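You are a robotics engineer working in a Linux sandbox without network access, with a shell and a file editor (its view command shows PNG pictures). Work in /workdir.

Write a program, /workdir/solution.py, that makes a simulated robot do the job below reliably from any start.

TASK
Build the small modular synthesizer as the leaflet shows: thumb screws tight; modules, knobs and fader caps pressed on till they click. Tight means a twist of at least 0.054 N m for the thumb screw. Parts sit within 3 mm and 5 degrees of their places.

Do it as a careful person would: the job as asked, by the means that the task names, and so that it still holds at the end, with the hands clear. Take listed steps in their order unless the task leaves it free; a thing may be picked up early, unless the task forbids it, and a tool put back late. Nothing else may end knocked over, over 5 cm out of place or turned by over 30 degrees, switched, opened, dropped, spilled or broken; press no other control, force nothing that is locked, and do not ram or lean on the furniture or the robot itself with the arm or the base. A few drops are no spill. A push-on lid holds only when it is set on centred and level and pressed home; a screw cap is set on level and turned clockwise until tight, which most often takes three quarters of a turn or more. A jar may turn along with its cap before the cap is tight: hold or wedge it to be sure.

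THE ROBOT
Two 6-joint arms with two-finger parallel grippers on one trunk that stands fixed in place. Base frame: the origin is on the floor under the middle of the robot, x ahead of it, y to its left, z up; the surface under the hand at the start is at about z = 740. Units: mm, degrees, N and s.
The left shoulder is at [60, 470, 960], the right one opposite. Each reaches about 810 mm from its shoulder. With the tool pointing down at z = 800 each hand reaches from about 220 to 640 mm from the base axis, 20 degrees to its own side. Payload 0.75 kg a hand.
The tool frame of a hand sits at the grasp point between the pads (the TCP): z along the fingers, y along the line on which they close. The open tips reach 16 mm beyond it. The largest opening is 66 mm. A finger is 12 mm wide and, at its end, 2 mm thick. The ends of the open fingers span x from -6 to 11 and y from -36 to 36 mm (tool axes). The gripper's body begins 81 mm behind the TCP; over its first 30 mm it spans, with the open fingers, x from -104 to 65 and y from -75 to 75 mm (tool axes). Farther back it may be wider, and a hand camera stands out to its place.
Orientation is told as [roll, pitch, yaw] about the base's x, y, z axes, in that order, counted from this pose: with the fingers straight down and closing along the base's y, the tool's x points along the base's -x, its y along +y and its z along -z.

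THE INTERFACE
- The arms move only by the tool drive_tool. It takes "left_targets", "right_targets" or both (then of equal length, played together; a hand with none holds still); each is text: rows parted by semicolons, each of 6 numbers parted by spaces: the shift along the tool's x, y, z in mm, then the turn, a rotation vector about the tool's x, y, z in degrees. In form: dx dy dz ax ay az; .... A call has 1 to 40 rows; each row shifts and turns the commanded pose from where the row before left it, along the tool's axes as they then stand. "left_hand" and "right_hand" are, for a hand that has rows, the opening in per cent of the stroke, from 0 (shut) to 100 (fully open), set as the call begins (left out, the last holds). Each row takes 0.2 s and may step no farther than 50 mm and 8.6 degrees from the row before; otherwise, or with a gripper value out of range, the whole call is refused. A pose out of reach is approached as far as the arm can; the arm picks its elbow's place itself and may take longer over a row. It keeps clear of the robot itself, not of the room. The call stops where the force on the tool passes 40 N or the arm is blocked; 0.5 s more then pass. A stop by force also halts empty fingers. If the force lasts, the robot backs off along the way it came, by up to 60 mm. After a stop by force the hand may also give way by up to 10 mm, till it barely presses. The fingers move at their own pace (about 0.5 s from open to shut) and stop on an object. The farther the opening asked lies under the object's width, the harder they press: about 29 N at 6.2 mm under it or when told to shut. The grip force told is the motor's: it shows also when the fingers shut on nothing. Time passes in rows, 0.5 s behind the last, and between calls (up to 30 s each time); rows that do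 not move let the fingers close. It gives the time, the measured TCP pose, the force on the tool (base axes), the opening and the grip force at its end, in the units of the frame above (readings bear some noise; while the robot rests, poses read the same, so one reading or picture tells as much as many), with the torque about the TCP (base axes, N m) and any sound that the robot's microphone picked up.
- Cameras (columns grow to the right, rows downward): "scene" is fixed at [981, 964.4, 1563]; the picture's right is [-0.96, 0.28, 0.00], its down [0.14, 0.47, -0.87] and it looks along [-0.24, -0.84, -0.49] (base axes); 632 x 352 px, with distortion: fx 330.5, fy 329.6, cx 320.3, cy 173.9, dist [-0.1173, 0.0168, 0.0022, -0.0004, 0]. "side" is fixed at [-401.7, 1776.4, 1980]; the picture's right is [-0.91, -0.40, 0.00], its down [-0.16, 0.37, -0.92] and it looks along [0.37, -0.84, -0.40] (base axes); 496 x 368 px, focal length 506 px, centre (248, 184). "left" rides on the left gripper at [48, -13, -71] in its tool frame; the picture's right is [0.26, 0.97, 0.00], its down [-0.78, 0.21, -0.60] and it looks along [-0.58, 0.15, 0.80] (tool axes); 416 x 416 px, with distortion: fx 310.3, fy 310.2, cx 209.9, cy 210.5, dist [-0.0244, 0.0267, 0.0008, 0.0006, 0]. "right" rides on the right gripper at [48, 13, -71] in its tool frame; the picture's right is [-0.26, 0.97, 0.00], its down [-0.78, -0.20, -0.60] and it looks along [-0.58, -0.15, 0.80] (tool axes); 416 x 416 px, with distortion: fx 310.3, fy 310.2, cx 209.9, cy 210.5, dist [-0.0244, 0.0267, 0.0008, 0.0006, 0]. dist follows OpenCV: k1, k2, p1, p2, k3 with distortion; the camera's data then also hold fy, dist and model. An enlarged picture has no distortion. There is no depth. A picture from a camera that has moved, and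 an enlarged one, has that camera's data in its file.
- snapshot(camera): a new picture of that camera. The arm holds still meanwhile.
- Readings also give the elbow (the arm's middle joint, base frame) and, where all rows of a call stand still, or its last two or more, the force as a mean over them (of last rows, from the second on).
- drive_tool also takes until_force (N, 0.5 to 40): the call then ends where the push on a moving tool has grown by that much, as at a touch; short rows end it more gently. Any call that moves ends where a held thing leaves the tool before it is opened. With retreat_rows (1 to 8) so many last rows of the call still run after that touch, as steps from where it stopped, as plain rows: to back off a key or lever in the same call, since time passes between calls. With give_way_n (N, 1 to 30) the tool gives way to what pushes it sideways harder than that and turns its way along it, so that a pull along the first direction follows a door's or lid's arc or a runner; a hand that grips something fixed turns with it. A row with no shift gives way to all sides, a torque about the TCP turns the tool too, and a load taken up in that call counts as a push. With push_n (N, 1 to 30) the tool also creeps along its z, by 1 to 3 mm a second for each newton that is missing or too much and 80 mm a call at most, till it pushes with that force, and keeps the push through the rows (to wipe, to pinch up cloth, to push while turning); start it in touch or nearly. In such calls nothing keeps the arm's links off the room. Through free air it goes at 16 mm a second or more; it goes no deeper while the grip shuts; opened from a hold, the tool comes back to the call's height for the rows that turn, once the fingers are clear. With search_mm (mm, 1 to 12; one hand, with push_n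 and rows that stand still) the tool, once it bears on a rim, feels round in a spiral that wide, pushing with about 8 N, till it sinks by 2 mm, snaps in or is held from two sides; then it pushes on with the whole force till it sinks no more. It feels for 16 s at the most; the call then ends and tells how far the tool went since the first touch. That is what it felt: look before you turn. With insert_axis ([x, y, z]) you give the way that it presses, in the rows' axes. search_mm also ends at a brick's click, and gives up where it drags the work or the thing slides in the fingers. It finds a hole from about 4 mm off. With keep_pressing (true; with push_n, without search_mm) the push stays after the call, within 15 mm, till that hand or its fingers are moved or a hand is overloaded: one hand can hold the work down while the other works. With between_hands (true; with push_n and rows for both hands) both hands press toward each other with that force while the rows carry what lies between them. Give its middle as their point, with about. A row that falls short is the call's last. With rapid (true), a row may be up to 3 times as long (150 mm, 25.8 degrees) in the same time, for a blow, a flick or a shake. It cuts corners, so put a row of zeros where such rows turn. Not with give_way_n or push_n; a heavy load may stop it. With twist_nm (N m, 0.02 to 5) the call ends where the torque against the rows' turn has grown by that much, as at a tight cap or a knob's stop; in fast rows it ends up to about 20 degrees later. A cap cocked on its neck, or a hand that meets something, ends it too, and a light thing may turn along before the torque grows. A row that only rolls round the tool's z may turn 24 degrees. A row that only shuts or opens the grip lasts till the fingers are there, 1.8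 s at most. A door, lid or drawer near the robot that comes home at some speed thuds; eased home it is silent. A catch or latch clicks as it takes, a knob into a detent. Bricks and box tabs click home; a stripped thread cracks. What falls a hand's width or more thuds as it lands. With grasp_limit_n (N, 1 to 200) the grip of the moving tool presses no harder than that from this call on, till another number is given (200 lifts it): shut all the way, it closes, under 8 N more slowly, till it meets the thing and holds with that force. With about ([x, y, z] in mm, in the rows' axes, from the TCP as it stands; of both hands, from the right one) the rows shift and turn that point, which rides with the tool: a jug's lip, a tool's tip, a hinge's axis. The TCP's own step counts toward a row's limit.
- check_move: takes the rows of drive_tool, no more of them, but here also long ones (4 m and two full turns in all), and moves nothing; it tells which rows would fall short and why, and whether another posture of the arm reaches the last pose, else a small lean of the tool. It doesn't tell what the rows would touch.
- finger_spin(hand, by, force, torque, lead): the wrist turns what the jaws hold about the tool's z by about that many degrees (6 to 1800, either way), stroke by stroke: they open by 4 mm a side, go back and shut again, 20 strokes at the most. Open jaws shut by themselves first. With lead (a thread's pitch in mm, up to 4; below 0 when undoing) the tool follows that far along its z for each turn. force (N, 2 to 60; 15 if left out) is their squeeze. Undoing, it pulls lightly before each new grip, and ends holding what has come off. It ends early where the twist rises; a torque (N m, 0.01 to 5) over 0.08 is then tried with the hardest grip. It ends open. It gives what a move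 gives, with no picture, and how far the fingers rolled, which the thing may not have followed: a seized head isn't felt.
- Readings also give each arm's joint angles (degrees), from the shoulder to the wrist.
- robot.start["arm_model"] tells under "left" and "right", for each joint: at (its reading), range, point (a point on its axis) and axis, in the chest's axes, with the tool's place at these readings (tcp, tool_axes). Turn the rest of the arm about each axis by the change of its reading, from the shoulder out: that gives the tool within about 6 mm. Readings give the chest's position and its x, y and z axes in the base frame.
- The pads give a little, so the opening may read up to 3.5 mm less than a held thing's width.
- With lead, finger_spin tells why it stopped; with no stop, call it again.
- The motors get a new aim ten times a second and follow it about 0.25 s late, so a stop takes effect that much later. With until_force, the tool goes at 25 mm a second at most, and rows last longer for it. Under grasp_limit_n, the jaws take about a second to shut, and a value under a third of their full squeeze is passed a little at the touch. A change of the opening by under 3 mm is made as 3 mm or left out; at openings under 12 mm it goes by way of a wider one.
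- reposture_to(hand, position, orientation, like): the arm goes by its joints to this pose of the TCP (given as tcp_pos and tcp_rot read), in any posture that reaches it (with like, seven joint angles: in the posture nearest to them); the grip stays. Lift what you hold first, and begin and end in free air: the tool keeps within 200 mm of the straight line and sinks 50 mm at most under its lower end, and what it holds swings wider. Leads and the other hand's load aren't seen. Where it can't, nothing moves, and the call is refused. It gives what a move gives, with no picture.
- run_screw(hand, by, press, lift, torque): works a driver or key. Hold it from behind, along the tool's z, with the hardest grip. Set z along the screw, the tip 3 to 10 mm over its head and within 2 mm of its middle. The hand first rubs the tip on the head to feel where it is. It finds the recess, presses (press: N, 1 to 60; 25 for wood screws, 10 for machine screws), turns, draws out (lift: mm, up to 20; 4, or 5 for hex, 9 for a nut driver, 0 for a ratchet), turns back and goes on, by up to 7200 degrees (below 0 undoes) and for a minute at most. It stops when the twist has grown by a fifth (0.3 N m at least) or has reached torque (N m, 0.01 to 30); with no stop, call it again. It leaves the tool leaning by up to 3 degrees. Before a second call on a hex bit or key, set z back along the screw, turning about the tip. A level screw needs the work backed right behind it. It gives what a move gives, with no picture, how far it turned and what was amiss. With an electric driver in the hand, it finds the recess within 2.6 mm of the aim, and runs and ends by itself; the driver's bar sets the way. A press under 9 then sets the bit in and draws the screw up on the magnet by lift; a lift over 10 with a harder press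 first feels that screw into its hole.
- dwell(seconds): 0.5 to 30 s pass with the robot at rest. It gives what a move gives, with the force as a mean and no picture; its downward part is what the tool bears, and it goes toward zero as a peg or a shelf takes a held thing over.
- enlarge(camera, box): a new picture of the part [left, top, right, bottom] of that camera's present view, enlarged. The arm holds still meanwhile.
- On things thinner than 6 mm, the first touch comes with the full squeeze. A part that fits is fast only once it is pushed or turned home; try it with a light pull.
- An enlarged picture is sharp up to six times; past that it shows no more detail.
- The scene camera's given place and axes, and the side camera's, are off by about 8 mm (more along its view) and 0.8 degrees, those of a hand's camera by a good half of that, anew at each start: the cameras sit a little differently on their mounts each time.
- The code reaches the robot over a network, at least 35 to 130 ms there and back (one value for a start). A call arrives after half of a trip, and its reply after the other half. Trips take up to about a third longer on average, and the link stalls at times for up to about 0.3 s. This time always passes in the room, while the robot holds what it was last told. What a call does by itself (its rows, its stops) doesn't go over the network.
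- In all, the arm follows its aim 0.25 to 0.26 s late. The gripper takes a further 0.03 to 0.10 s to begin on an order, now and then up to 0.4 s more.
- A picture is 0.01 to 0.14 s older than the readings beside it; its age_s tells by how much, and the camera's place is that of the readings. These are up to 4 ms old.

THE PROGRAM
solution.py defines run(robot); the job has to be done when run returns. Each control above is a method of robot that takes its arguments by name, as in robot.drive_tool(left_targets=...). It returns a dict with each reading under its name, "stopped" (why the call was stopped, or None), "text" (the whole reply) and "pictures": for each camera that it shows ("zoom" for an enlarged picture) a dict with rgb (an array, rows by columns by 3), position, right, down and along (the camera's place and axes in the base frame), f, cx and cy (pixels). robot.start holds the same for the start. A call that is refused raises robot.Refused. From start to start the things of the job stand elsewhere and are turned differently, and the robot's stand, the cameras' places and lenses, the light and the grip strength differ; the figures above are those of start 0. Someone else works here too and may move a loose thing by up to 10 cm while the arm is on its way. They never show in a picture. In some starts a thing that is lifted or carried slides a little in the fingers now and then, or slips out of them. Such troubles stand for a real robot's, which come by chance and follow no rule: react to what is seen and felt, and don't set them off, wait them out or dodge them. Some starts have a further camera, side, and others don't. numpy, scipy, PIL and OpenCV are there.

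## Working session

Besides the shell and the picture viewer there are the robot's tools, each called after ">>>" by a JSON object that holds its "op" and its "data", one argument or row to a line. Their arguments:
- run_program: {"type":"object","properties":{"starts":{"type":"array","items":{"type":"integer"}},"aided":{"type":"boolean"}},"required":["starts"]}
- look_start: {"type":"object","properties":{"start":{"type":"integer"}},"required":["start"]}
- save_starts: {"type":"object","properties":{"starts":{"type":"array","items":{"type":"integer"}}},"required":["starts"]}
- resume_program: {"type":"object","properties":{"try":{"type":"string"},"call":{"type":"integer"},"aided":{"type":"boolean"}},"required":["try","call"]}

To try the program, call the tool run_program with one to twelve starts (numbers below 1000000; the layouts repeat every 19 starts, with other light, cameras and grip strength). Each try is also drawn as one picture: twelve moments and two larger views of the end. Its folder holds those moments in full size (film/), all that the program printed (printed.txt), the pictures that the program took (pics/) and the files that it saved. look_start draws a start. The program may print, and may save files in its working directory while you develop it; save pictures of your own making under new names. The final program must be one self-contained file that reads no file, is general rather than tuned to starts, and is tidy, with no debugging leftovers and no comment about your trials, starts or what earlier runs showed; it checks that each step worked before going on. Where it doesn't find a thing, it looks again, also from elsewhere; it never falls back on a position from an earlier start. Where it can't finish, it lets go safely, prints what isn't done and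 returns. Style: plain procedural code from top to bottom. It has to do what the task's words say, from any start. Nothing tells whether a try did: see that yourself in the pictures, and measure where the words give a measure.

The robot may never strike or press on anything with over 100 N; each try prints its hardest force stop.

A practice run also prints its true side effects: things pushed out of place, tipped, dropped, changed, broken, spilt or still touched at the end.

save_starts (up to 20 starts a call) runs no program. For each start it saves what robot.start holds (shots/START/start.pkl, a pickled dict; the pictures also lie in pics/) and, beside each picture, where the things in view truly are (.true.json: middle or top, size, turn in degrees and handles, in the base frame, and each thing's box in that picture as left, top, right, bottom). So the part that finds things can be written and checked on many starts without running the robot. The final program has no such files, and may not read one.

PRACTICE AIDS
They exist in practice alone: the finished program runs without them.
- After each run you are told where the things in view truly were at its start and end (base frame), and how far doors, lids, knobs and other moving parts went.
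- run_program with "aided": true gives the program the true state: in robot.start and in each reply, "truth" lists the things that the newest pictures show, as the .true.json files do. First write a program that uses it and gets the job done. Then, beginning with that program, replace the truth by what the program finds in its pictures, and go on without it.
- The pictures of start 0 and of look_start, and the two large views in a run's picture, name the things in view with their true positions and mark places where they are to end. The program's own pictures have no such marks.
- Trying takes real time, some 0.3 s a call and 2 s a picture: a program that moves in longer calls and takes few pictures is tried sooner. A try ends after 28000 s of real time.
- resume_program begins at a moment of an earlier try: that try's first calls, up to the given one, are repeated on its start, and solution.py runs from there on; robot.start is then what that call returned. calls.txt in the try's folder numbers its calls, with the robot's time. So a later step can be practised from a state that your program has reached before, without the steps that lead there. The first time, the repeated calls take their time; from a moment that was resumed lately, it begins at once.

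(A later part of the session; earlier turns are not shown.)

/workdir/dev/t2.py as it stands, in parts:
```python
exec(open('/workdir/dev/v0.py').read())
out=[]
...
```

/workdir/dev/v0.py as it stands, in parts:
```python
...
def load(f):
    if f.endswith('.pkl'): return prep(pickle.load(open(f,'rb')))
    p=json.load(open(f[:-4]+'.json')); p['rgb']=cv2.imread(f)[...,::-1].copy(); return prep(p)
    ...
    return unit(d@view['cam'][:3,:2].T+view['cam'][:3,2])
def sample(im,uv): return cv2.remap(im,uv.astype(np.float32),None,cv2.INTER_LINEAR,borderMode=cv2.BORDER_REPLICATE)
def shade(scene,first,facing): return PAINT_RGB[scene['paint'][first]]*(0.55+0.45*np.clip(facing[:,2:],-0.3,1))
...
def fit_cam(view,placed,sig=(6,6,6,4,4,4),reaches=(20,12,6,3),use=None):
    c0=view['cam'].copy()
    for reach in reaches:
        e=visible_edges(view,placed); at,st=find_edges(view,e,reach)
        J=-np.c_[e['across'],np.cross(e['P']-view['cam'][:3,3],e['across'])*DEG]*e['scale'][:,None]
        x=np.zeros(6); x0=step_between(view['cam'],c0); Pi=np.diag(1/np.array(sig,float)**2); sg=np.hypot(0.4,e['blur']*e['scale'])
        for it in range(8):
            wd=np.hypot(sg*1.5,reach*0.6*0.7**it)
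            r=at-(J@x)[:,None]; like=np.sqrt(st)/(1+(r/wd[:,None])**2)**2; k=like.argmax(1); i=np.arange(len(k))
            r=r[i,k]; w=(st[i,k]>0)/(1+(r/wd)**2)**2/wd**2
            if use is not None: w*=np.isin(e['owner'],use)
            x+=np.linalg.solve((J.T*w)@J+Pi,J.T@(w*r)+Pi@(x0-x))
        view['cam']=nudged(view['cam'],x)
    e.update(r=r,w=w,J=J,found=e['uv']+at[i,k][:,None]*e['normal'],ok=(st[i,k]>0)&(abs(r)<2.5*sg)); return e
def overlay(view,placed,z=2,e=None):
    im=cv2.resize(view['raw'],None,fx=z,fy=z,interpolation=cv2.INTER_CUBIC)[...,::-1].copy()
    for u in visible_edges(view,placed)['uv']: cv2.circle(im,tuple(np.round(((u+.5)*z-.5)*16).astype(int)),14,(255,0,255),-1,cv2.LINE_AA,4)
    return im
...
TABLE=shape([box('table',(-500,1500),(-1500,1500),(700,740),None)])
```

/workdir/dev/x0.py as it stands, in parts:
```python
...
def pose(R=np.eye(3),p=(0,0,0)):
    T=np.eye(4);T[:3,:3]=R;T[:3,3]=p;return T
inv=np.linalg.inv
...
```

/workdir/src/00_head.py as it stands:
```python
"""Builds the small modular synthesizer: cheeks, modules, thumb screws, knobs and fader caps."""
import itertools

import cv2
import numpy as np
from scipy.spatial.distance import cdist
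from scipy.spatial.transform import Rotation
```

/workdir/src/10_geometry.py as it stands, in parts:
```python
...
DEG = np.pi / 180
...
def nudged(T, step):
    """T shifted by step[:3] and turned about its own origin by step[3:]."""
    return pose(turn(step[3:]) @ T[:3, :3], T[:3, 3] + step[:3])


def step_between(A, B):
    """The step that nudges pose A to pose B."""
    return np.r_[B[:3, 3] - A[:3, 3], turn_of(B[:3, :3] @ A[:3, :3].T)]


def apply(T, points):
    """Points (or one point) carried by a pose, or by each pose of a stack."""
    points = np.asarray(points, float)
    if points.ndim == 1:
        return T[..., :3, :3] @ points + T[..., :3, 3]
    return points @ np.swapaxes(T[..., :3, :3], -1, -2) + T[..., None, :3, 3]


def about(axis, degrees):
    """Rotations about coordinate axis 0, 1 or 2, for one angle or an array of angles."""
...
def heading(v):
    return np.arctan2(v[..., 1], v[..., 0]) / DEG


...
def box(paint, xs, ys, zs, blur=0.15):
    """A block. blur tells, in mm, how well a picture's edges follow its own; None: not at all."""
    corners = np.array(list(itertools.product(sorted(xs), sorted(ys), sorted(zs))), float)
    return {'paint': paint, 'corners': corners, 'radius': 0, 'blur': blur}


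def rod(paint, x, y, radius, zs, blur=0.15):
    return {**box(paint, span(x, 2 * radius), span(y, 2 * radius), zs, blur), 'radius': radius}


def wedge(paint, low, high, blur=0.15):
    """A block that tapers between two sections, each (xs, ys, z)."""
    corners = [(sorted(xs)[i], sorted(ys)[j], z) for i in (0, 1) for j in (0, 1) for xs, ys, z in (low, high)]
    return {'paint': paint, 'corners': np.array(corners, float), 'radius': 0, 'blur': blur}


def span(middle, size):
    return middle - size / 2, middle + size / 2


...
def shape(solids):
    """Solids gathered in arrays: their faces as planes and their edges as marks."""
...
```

View /workdir/v/a.png

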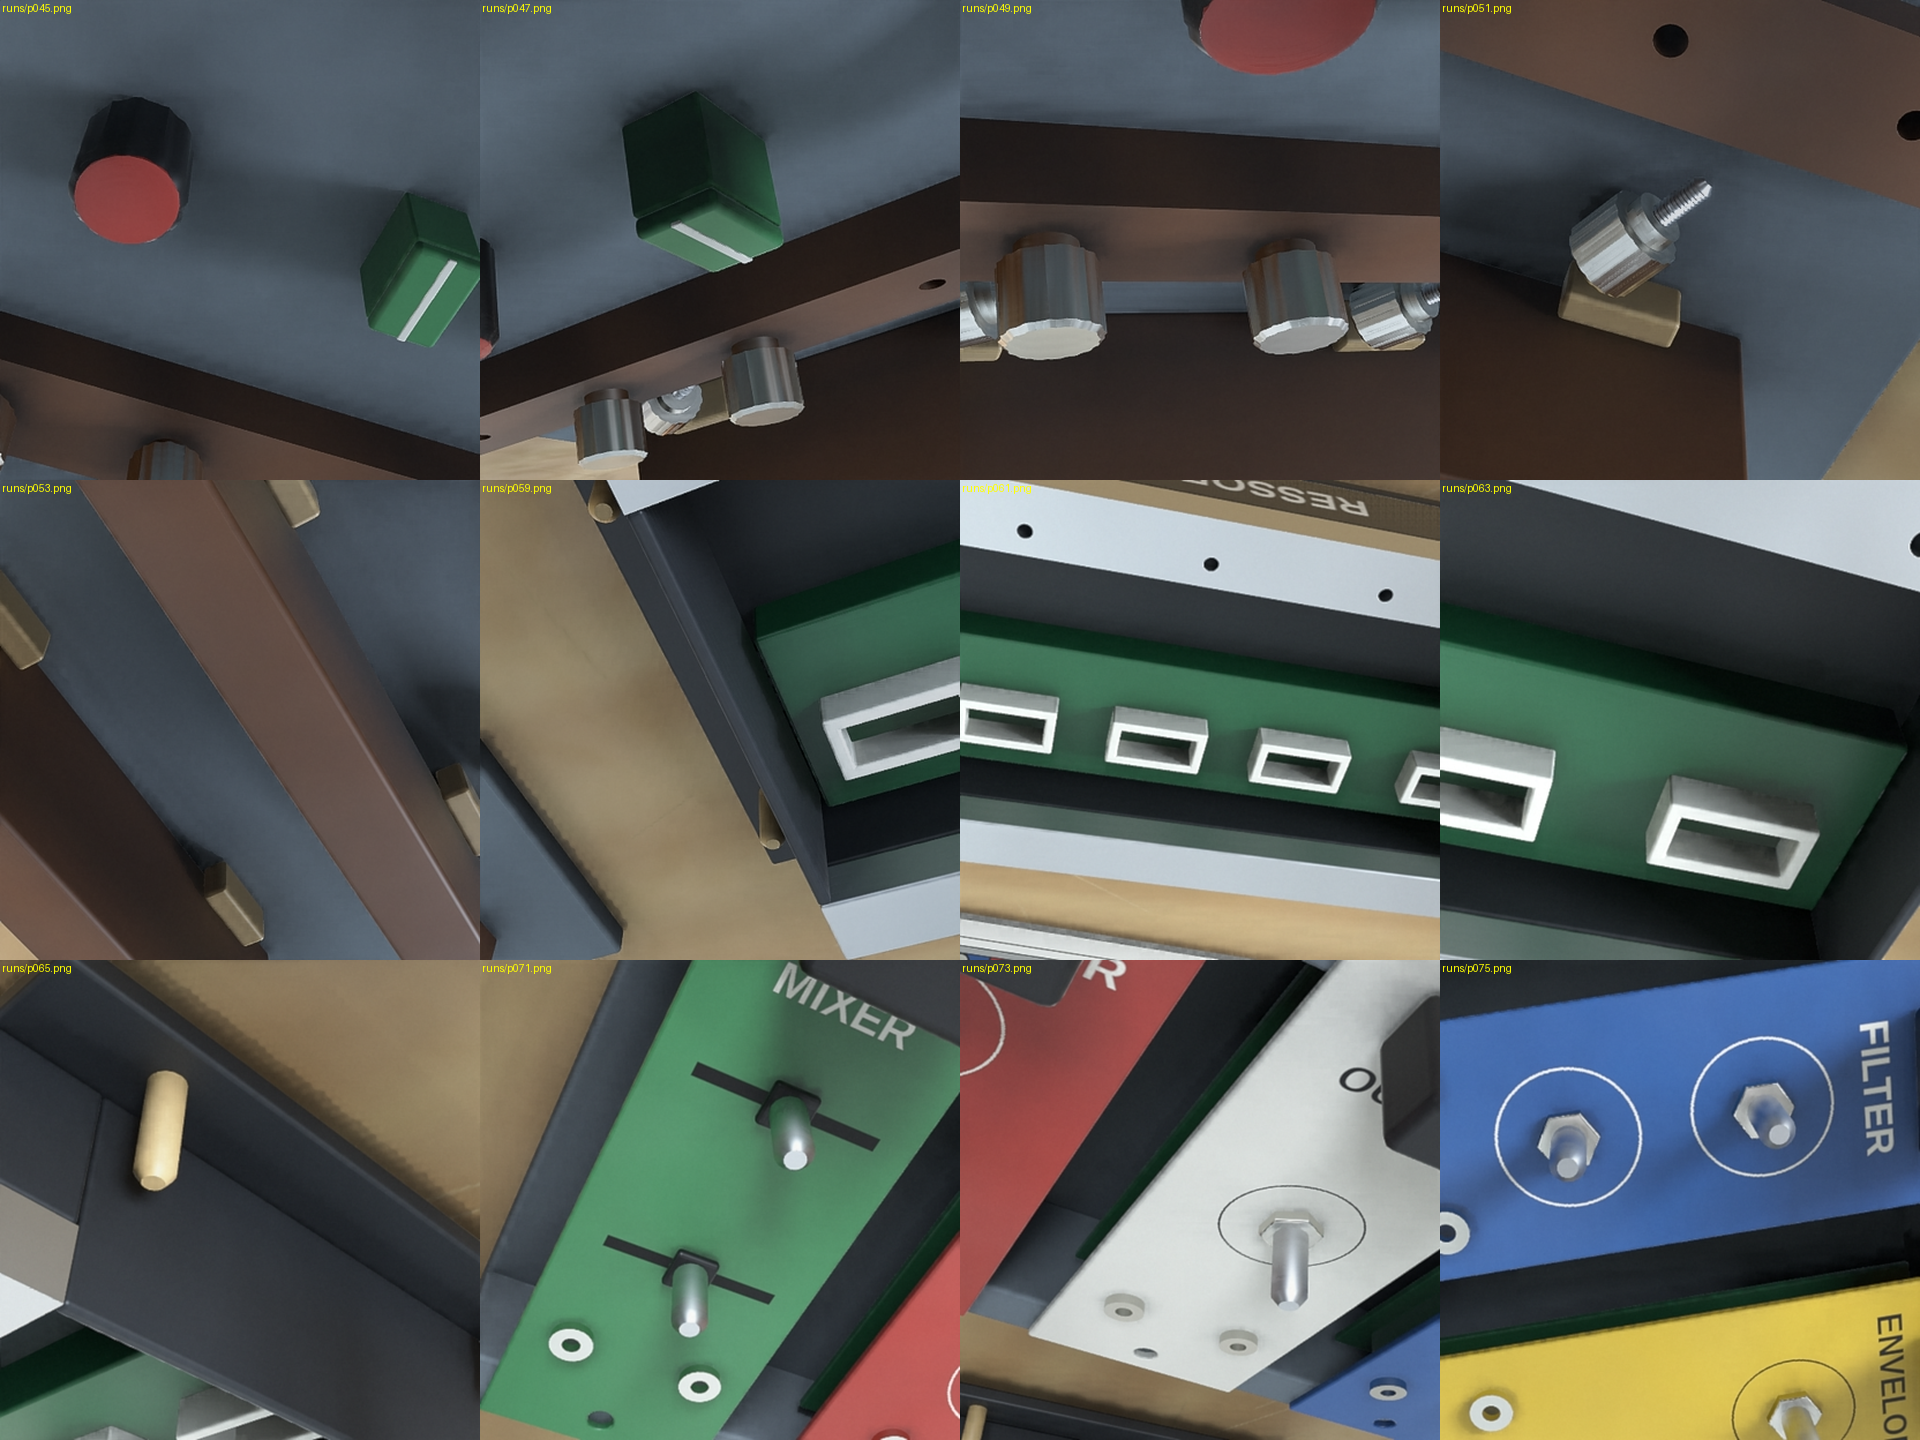

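```bash
cd /workdir
cat > dev/ba.py <<'E'
exec(open('/workdir/dev/v0.py').read())
import scipy.sparse as sp, scipy.sparse.linalg as sl, sys, os
np.set_printoptions(precision=2,suppress=True,linewidth=200)
D=dict(bx=145,by=100,bz=9,sx0=-16,sx1=6,sy=98,sz=21,shr=2.2,shy=36,shx=-5,blx0=9,blx1=15,bly0=35,bly1=55,blz=17,chx=8,chy=70,chz=46,c1=58,c2=118,
 cz=4,rx=132,ry0=50,ry1=70,rz0=32,rz1=44,hy=-57,hr=2.2,px=127,py0=-5,py1=45,pz=16,sox=16,soy0=11,soy1=29,soz=24,sow=3,dx=141,dy=45,dr=3,dz=22,
 m0=-98,m1=-44,m2=5,m3=54,m4=103,
 ml=64,mw=0,mt=2,mhy=-57,mhr=2.4,jx=13,jy=-38,jr=4.3,jh=1.8,jz=2,ha=14,hb0=48,hb1=60,hz=18,s1=20,s2=-14,s3=4,g1=22,g2=-14,sr=2.6,shz=14,
 kr=9,kt=8,kz=16,hox0=-167,hox1=160,hoy=70,hoz=6,hory0=52,hory1=64,
 f0=0,f1=9,ft=2,fz=16.5,fy=0,fx0=-9,fx1=20,fy0=6,fy1=20)
MW=dict(red=60,blue=46,yellow=50,green=46,white=50)
def models(D):
    g=type('g',(),D); M={}
    M['board']=[box('board',(-g.bx,g.bx),(-g.by,g.by),(0,g.bz),.4),box('walnut',(g.sx0,g.sx1),(-g.sy,g.sy),(g.bz,g.sz))]+[rod('hole',g.shx,y*g.shy,g.shr,(g.sz,g.sz+.02)) for y in range(-2,3)]+[box('walnut',span(x,2*g.chx),(-g.chy,g.chy),(g.bz,g.bz+g.chz),.3) for x in(g.c1,g.c2)]+[box('beech',(x+s*g.blx0,x+s*g.blx1),(t*g.bly0,t*g.bly1),(g.bz,g.blz),.3) for x in(g.c1,g.c2) for s in(-1,1) for t in(-1,1)]
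    M['board1']=M['board'][:8]+M['board'][9:]
    xs=[g.m0,g.m1,g.m2,g.m3,g.m4]
    M['case']=[box('black',(-149,149),(-70,70),(0,g.cz),.4),box('pcb',(-g.px,g.px),(g.py0,g.py1),(g.cz,g.pz),.3)]
    for s in(-1,1):
        M['case']+=[box('rail',(-g.rx,g.rx),(s*g.ry0,s*g.ry1),(g.rz1-.02,g.rz1)),box('holder',(-g.rx,g.rx),(s*g.ry0,s*g.ry1),(g.rz0,g.rz1-.02),None),box('black',(-g.rx,g.rx),(s*67,s*70),(g.cz,g.rz0),None),box('black',(s*129,s*g.rx),(-g.ry0,g.ry0),(g.cz,43.9),None)]+[rod('beech',s*g.dx,t*g.dy,g.dr,(g.cz,g.dz),.3) for t in(-1,1)]
    for x in xs: M['case']+=[rod('hole',x,g.hy,g.hr,(g.rz1,g.rz1+.02)),box('white',span(x,2*g.sox),(g.soy0,g.soy1),(g.pz,g.soz)),box('black',span(x,2*g.sox-2*g.sow),(g.soy0+g.sow,g.soy1-g.sow),(g.soz,g.soz+.02))]
    for c,w in MW.items():
        M[c]=[box(c,span(0,w+g.mw),(-g.ml,g.ml),(-g.mt,0)),rod('hole',0,g.mhy,g.mhr,(0,.02),.3),box('black',(-g.ha,g.ha),(g.hb0,g.hb1),(0,g.hz),.4)]
        for s in(-1,1): M[c]+=[rod('white',s*g.jx,g.jy,g.jr,(g.jz-.02,g.jz)),rod('hole',s*g.jx,g.jy,g.jh,(g.jz,g.jz+.02))]
        for y in dict(red=(g.s1,g.s2),blue=(g.s1,g.s2),white=(g.s3,),yellow=(g.s1,),green=(g.g1,g.g2))[c]: M[c]+=[rod('steel',0,y,g.sr,(5,g.shz),.4)]
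    M['holder']=[box('holder',(g.hox0,g.hox1),(-g.hoy,g.hoy),(0,g.hoz),.5)]+[box('holder',(g.hox0,g.hox1),(s*g.hory0,s*g.hory1),(g.hoz,36-g.mt),.5) for s in(-1,1)]
    for c in('red','blue','yellow','white'): M['k'+c]=[rod('black',0,0,g.kr,(0,g.kz-.5),.4),rod(c,0,0,g.kt,(g.kz-.4,g.kz))]
    for s in(-1,1): M['f%d'%s]=[wedge('finger',((g.fx0,g.fx1),(s*g.fy0,s*g.fy1),-36),((g.f0,g.f1),(s*g.fy,s*(g.fy+g.ft)),g.fz),None),box('finger',(-12,30),(s*7,s*45),(-80,-36),None)]
    return {k:shape(v) for k,v in M.items()}
def placed(M,objs,v):
    T=v['cam']@inv(v['cam0'])@v['tool']
    return [(TABLE,pose())]+[(M[k],P) for k,P in objs]+[(M['f%d'%s],T@pose(at=(0,s*v['width']/2,0))) for s in(-1,1)]
def truth(s):
    out={}
    for f in glob.glob(f'/workdir/shots/{s}/pics/*.true.json'):
        for t in json.load(open(f))['things']: out[(t['name'],tuple(t['centre']))]=t
    return list(out.values())
NM=dict(oscillator='red',filter='blue',envelope='yellow',mixer='green',output='white')
def objects(s):
    o=[]
    for t in truth(s):
        n=t['name']; x,y,z=t['centre']; R=about(2,t['yaw'])
        if n=='knob board': o.append(['board' if s==0 else 'board1',pose(at=(x,y,740))])
        if n.endswith('case'): o.append(['case',pose(R,(x,y,740))])
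        if n.endswith('module') and t['tilt']==0:
            o.append([NM[n.split()[0]],pose(R,(x,y,776))])
            if n[:3]=='out': o.append(['holder',pose(R,(x,y,740))])
        if n.endswith('knob') and t['tilt']==0 and s==0: o.append(['k'+n.split()[0],pose(R,(x,y,z-8))])
    return o
def points(M,objs,v,e):
    P=np.zeros((len(e['P']),3))
    for o in np.unique(e['owner']):
        k=e['owner']==o; n,T=objs[o-1]; m=M[n]['marks'][e['mark'][k]]; P[k]=apply(T,m[:,:3])+e['across'][k]*m[:,6:7]
    return P
if __name__=='__main__':
    if os.path.exists('dev/ba.pkl'): D0,OB,cams=pickle.load(open('dev/ba.pkl','rb')); D.update(D0)
    else: OB={s:objects(s) for s in(0,3,12)}; cams={}
    V=[]
    for s in OB:
        for f in sorted(glob.glob(f'runs/007_start{s}/p*.pkl')):
            v=load(f)
            if 'hand' in v: v.update(s=s,f=f); V.append(v)
    M=models(D)
    for v in V:
        if v['f'] in cams: v['cam']=cams[v['f']]
    for s in OB:
      for h in('left','right'):
        vs=[v for v in V if v['s']==s and v['hand']==h]
        if not vs: continue
        for v in vs:
            v['score']=fit_cam(v,placed(M,OB[s],v),reaches=(6,3) if cams else (30,20,12,6,3))['ok'].mean()
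        good=sorted(vs,key=lambda v:-v['score'])
        for v in vs:
            for g in good[:10:3]:
                if v['score']>.72: break
                w={**v,'cam':v['cam0']@inv(g['cam0'])@g['cam']}; sc=fit_cam(w,placed(M,OB[s],w),reaches=(20,12,6,3))['ok'].mean()
                if sc>v['score']: v.update(cam=w['cam'],score=sc)
        print(s,h,[int(v['score']*100) for v in vs])
    keys=[k for k in D if k not in('rz1','sz','ml','shx','shy','m0','m4')]
    for it in range(4):
        M=models(D); Md=[models({**D,k:D[k]+1e-4}) for k in keys]; oi={}; n=len(keys)
        for s in OB: oi[s]=n; n+=3*len(OB[s])
        N=n+6*len(V); H=np.zeros((N,N)); b=np.zeros(N)
        for j,v in enumerate(V):
            objs=OB[v['s']]; e=fit_cam(v,placed(M,objs,v),reaches=(7 if it<2 else 4,)); v['score']=e['ok'].mean()
            sg=np.hypot(.4,e['blur']*e['scale']); w=(e['w']>0)/sg**2/(1+(e['r']/sg/(4 if it<2 else 2))**2)**2; v['H']=(e['J'].T*w)@e['J']
            if v['score']<.4: continue
            P0=points(M,objs,v,e); Js=np.array([np.sum((points(m,objs,v,e)-P0)*e['across'],1)*1e4 for m in Md]).T
            Jo=np.zeros((len(P0),3*len(objs)))
            for i,o in enumerate(e['owner']): Jo[i,3*o-3:3*o]=*e['across'][i,:2],np.cross(P0[i]-objs[o-1][1][:3,3],e['across'][i])[2]*DEG
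            J=np.c_[np.c_[Js,Jo]*e['scale'][:,None],e['J']]; ix=np.r_[0:len(keys),oi[v['s']]:oi[v['s']]+3*len(objs),n+6*j:n+6*j+6]
            H[np.ix_(ix,ix)]+=(J.T*w)@J; b[ix]+=J.T@(w*e['r'])
        pr=np.full(N,.3)
        for s in OB:
            for i,(k,T) in enumerate(OB[s]):
                d=step_between(T,objects(s)[i][1])[[0,1,5]]; ww=1e4 if k[:5] in('board','holde') else 10; pr[oi[s]+3*i:oi[s]+3*i+3]=ww; b[oi[s]+3*i:oi[s]+3*i+3]+=ww*d
        Cv=inv(H+np.diag(pr)); x=Cv@b
        for i,k in enumerate(keys): D[k]+=x[i]
        for s in OB:
            for i,o in enumerate(OB[s]): d=x[oi[s]+3*i:]; o[1]=nudged(o[1],np.array([d[0],d[1],0,0,0,d[2]]))
        for j,v in enumerate(V): v['cam']=nudged(v['cam'],x[n+6*j:n+6*j+6])
        print(it,np.mean([v['score'] for v in V]))
    print(' '.join(f'{k}={D[k]:.2f}({Cv[i,i]**.5:.2f})' for i,k in enumerate(keys) if Cv[i,i]<3))
    for s in OB: print(s,[(k,T[:2,3].round(1).tolist(),round(float(heading(T[:3,0])),1)) for k,T in OB[s]])
    pickle.dump((D,OB,{v['f']:v['cam'] for v in V}),open('dev/ba.pkl','wb'))
    pickle.dump([{k:v[k] for k in('f','s','hand','cam','cam0','tool','q','cmd','score','H','tag')} for v in V],open('dev/cams.pkl','wb'))
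E
time python3 dev/ba.py
```

```text
Traceback (most recent call last):
  File "/workdir/dev/ba.py", line 55, in <module>
    else: OB={s:objects(s) for s in(0,3,12)}; cams={}
                ~~~~~~~^^^
  File "/workdir/dev/ba.py", line 40, in objects
    n=t['name']; x,y,z=t['centre']; R=about(2,t['yaw'])
                                              ~^^^^^^^
KeyError: 'yaw'

real	0m0.362s
user	0m0.432s
sys	0m0.051s
```

```bash
cd /workdir && python3 - <<'E'
import json,glob
for s in (0,3,12):
  for f in glob.glob(f'/workdir/shots/{s}/pics/*.true.json'):
    for t in json.load(open(f))['things']:
        if 'yaw' not in t: print(s,t)
E
sed -i "s/about(2,t\['yaw'\])/about(2,t.get('yaw',0))/; s/t\['tilt'\]==0/t.get('tilt',0)==0/g" dev/ba.py; time python3 dev/ba.py
```

```text
12 {'name': 'yellow patch lead', 'centre': [691.0, -310.0, 748.0], 'corners': [[671.0, -393.0, 751.0], [711.0, -393.0, 751.0], [702.0, -240.0, 747.0], [674.0, -239.0, 747.0]], 'top_z': 751.0}
12 {'name': 'yellow patch lead', 'centre': [691.0, -310.0, 748.0], 'corners': [[671.0, -393.0, 751.0], [711.0, -393.0, 751.0], [702.0, -240.0, 747.0], [674.0, -239.0, 747.0]], 'top_z': 751.0}
12 {'name': 'yellow patch lead', 'centre': [691.0, -310.0, 748.0], 'corners': [[671.0, -393.0, 751.0], [711.0, -393.0, 751.0], [702.0, -240.0, 747.0], [674.0, -239.0, 747.0]], 'top_z': 751.0, 'box': [232, 191, 356, 243]}
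12 {'name': 'yellow patch lead', 'centre': [691.0, -310.0, 748.0], 'corners': [[671.0, -393.0, 751.0], [711.0, -393.0, 751.0], [702.0, -240.0, 747.0], [674.0, -239.0, 747.0]], 'top_z': 751.0}
0 left [54, 75, 52, 72, 67, 64, 34, 73, 55, 54, 54, 52, 54, 53, 53, 60, 60, 58, 66, 66, 57, 67, 58, 35, 36, 56, 35, 36, 31, 37, 56, 62, 63, 69, 25, 59, 72, 57]
0 right [60, 66, 62, 58, 66, 61, 57, 56, 68, 67, 67, 65, 66, 66, 66, 65, 52, 59, 70, 71, 57, 57, 52, 56, 56, 55, 56, 54, 54, 56, 60, 47, 74, 66, 57, 52, 58, 66]
3 left [62, 58, 58, 59, 55, 36, 58, 60, 52, 54, 57]Traceback (most recent call last):
  File "/workdir/dev/ba.py", line 69, in <module>
    v['score']=fit_cam(v,placed(M,OB[s],v),reaches=(6,3) if cams else (30,20,12,6,3))['ok'].mean()
               ~~~~~~~^^^^^^^^^^^^^^^^^^^^^^^^^^^^^^^^^^^^^^^^^^^^^^^^^^^^^^^^^^^^^^^
  File "<string>", line 51, in fit_cam
  File "<string>", line 39, in find_edges
  File "<string>", line 39, in <genexpr>
  File "<string>", line 19, in sample
cv2.error: OpenCV(4.12.0) /io/opencv/modules/imgproc/src/imgwarp.cpp:1703: error: (-215:Assertion failed) !_map1.empty() in function 'remap'


real	0m31.921s
user	1m0.679s
sys	0m1.804s
```

```bash
cd /workdir && sed -i 's/^def sample(im,uv): return cv2.remap/def sample(im,uv): return np.zeros(uv.shape[:-1]+(3,)) if not len(uv) else cv2.remap/; s/e=visible_edges(view,placed); at,st=find_edges(view,e,reach)/e=visible_edges(view,placed)\n        if len(e["P"])<5: view["cam"]=c0; return {"ok":np.zeros(1),"P":[]}\n        at,st=find_edges(view,e,reach)/' dev/v0.py && sed -i "s/^            sg=np.hypot(.4,e\['blur'\]/            if not len(e['P']): v['H']=None; continue\n&/" dev/ba.py && export OMP_NUM_THREADS=1 OPENBLAS_NUM_THREADS=1 && time python3 dev/ba.py >/dev/null; python3 dev/ba.py; cat > dev/show.py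 <<'E'
__name__='x'; exec(open('/workdir/dev/ba.py').read())
D0,OB,cams=pickle.load(open('dev/ba.pkl','rb')); D.update(D0); M=models(D); ims=[]
for a in sys.argv[1:]:
    s,n=map(int,a.split(':')); f=f'runs/007_start{s}/p{n:03d}.pkl'; v=load(f); v['cam']=cams[f]; v['raw']=(255*(v['raw']/255.)**0.7).astype(np.uint8); ims.append(overlay(v,placed(M,OB[s],v),1.5))
cv2.imwrite('v/a.png',np.vstack([np.hstack(ims[i:i+3]) for i in range(0,len(ims),3)]))
E
python3 dev/show.py 0:19 0:43 0:47 0:65 0:75 0:77
```

```text
0 left [76, 80, 85, 80, 84, 89, 69, 78, 82, 81, 81, 80, 82, 80, 81, 69, 72, 85, 78, 72, 84, 77, 76, 81, 81, 82, 82, 81, 81, 80, 75, 74, 88, 74, 69, 81, 83, 68]
0 right [75, 77, 80, 89, 76, 79, 78, 83, 88, 88, 88, 88, 87, 88, 88, 70, 82, 86, 87, 86, 80, 75, 60, 81, 81, 80, 81, 80, 81, 80, 77, 82, 87, 72, 70, 73, 82, 82]
3 left [70, 68, 89, 73, 62, 77, 69, 69, 84, 83, 84]
3 right [100, 54, 46, 68, 88, 87, 79, 94, 83, 83, 77, 77, 88, 87, 87, 78, 81, 92, 87, 38, 35, 62, 83, 72, 71, 69, 70, 69, 71, 71, 88, 59, 62, 73, 93, 88, 0, 61]
12 left [83, 75, 81, 79, 71, 80, 77, 83, 70, 72, 69]
12 right [83, 81, 87, 69, 88, 84, 78, 92, 71, 68, 68, 67, 68, 69, 64, 62, 86, 77, 83, 86, 83, 90, 55, 75, 73, 73, 73, 72, 72, 74, 84, 87, 62, 82, 55, 65, 77, 72]
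0 0.761255700737766
1 0.7725582740212974
2 0.7830301867244015
3 0.7836804004654461
bx=144.68(0.02) by=99.71(0.02) bz=8.94(0.01) sx0=-17.02(0.01) sx1=7.18(0.02) sy=94.98(0.02) shr=2.00(0.01) blx0=8.96(0.02) blx1=14.86(0.01) bly0=35.12(0.02) bly1=54.88(0.02) blz=18.66(0.02) chx=7.81(0.01) chy=69.42(0.01) chz=45.70(0.02) c1=58.05(0.02) c2=118.09(0.02) cz=8.44(0.02) rx=132.44(0.01) ry0=49.71(0.01) ry1=70.10(0.01) hy=-57.03(0.01) hr=1.78(0.01) px=125.36(0.03) py0=-7.18(0.01) py1=42.75(0.02) pz=22.09(0.01) sox=15.71(0.01) soy0=11.44(0.01) soy1=28.91(0.01) soz=30.24(0.01) sow=3.78(0.01) dx=141.19(0.02) dy=45.03(0.01) dr=2.90(0.01) dz=24.58(0.03) m1=-43.98(0.02) m2=4.95(0.02) m3=53.89(0.02) mw=0.59(0.01) mt=2.42(0.02) mhy=-56.72(0.02) mhr=2.37(0.01) jx=12.96(0.01) jy=-38.00(0.01) jr=4.04(0.01) jh=1.36(0.01) jz=2.33(0.01) ha=13.25(0.01) hb0=47.63(0.02) hb1=58.15(0.02) hz=17.14(0.02) s1=20.54(0.03) s2=-13.34(0.03) s3=3.25(0.04) g1=22.45(0.05) g2=-13.59(0.05) sr=2.23(0.01) shz=14.50(0.02) kr=8.19(0.02) kt=7.81(0.01) kz=16.53(0.03) hox0=-167.99(0.06) hox1=160.95(0.07) hoy=69.63(0.02) hoz=7.33(0.04) hory0=51.98(0.04) hory1=66.03(0.02)
0 [('case', [456.0, 41.0], -92.2), ('red', [328.5, 330.2], -0.2), ('blue', [461.2, 330.0], -0.1), ('yellow', [525.1, 330.0], -0.0), ('green', [259.7, 330.3], -0.1), ('white', [397.2, 330.1], -0.1), ('holder', [398.0, 330.0], -0.0), ('kblue', [339.4, -368.2], 80.0), ('kyellow', [319.8, -330.0], -90.0), ('board', [380.0, -255.0], -0.0)]
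3 [('case', [425.1, -6.7], -100.2), ('red', [377.3, 291.4], 7.0), ('blue', [508.8, 307.6], 7.0), ('yellow', [630.2, 379.1], -9.9), ('green', [309.0, 283.0], 6.9), ('white', [445.5, 299.8], 7.1), ('holder', [446.0, 300.0], 7.0)]
12 [('case', [450.3, 23.3], -81.9), ('red', [333.4, 361.8], -8.2), ('blue', [464.7, 343.1], -8.1), ('yellow', [527.8, 334.1], -8.0), ('green', [265.3, 371.4], -8.1), ('white', [401.5, 352.0], -8.1), ('holder', [402.0, 352.0], -8.0), ('board1', [380.0, -255.0], -0.0)]
real	1m45.383s
user	1m43.317s
sys	0m2.483s
```

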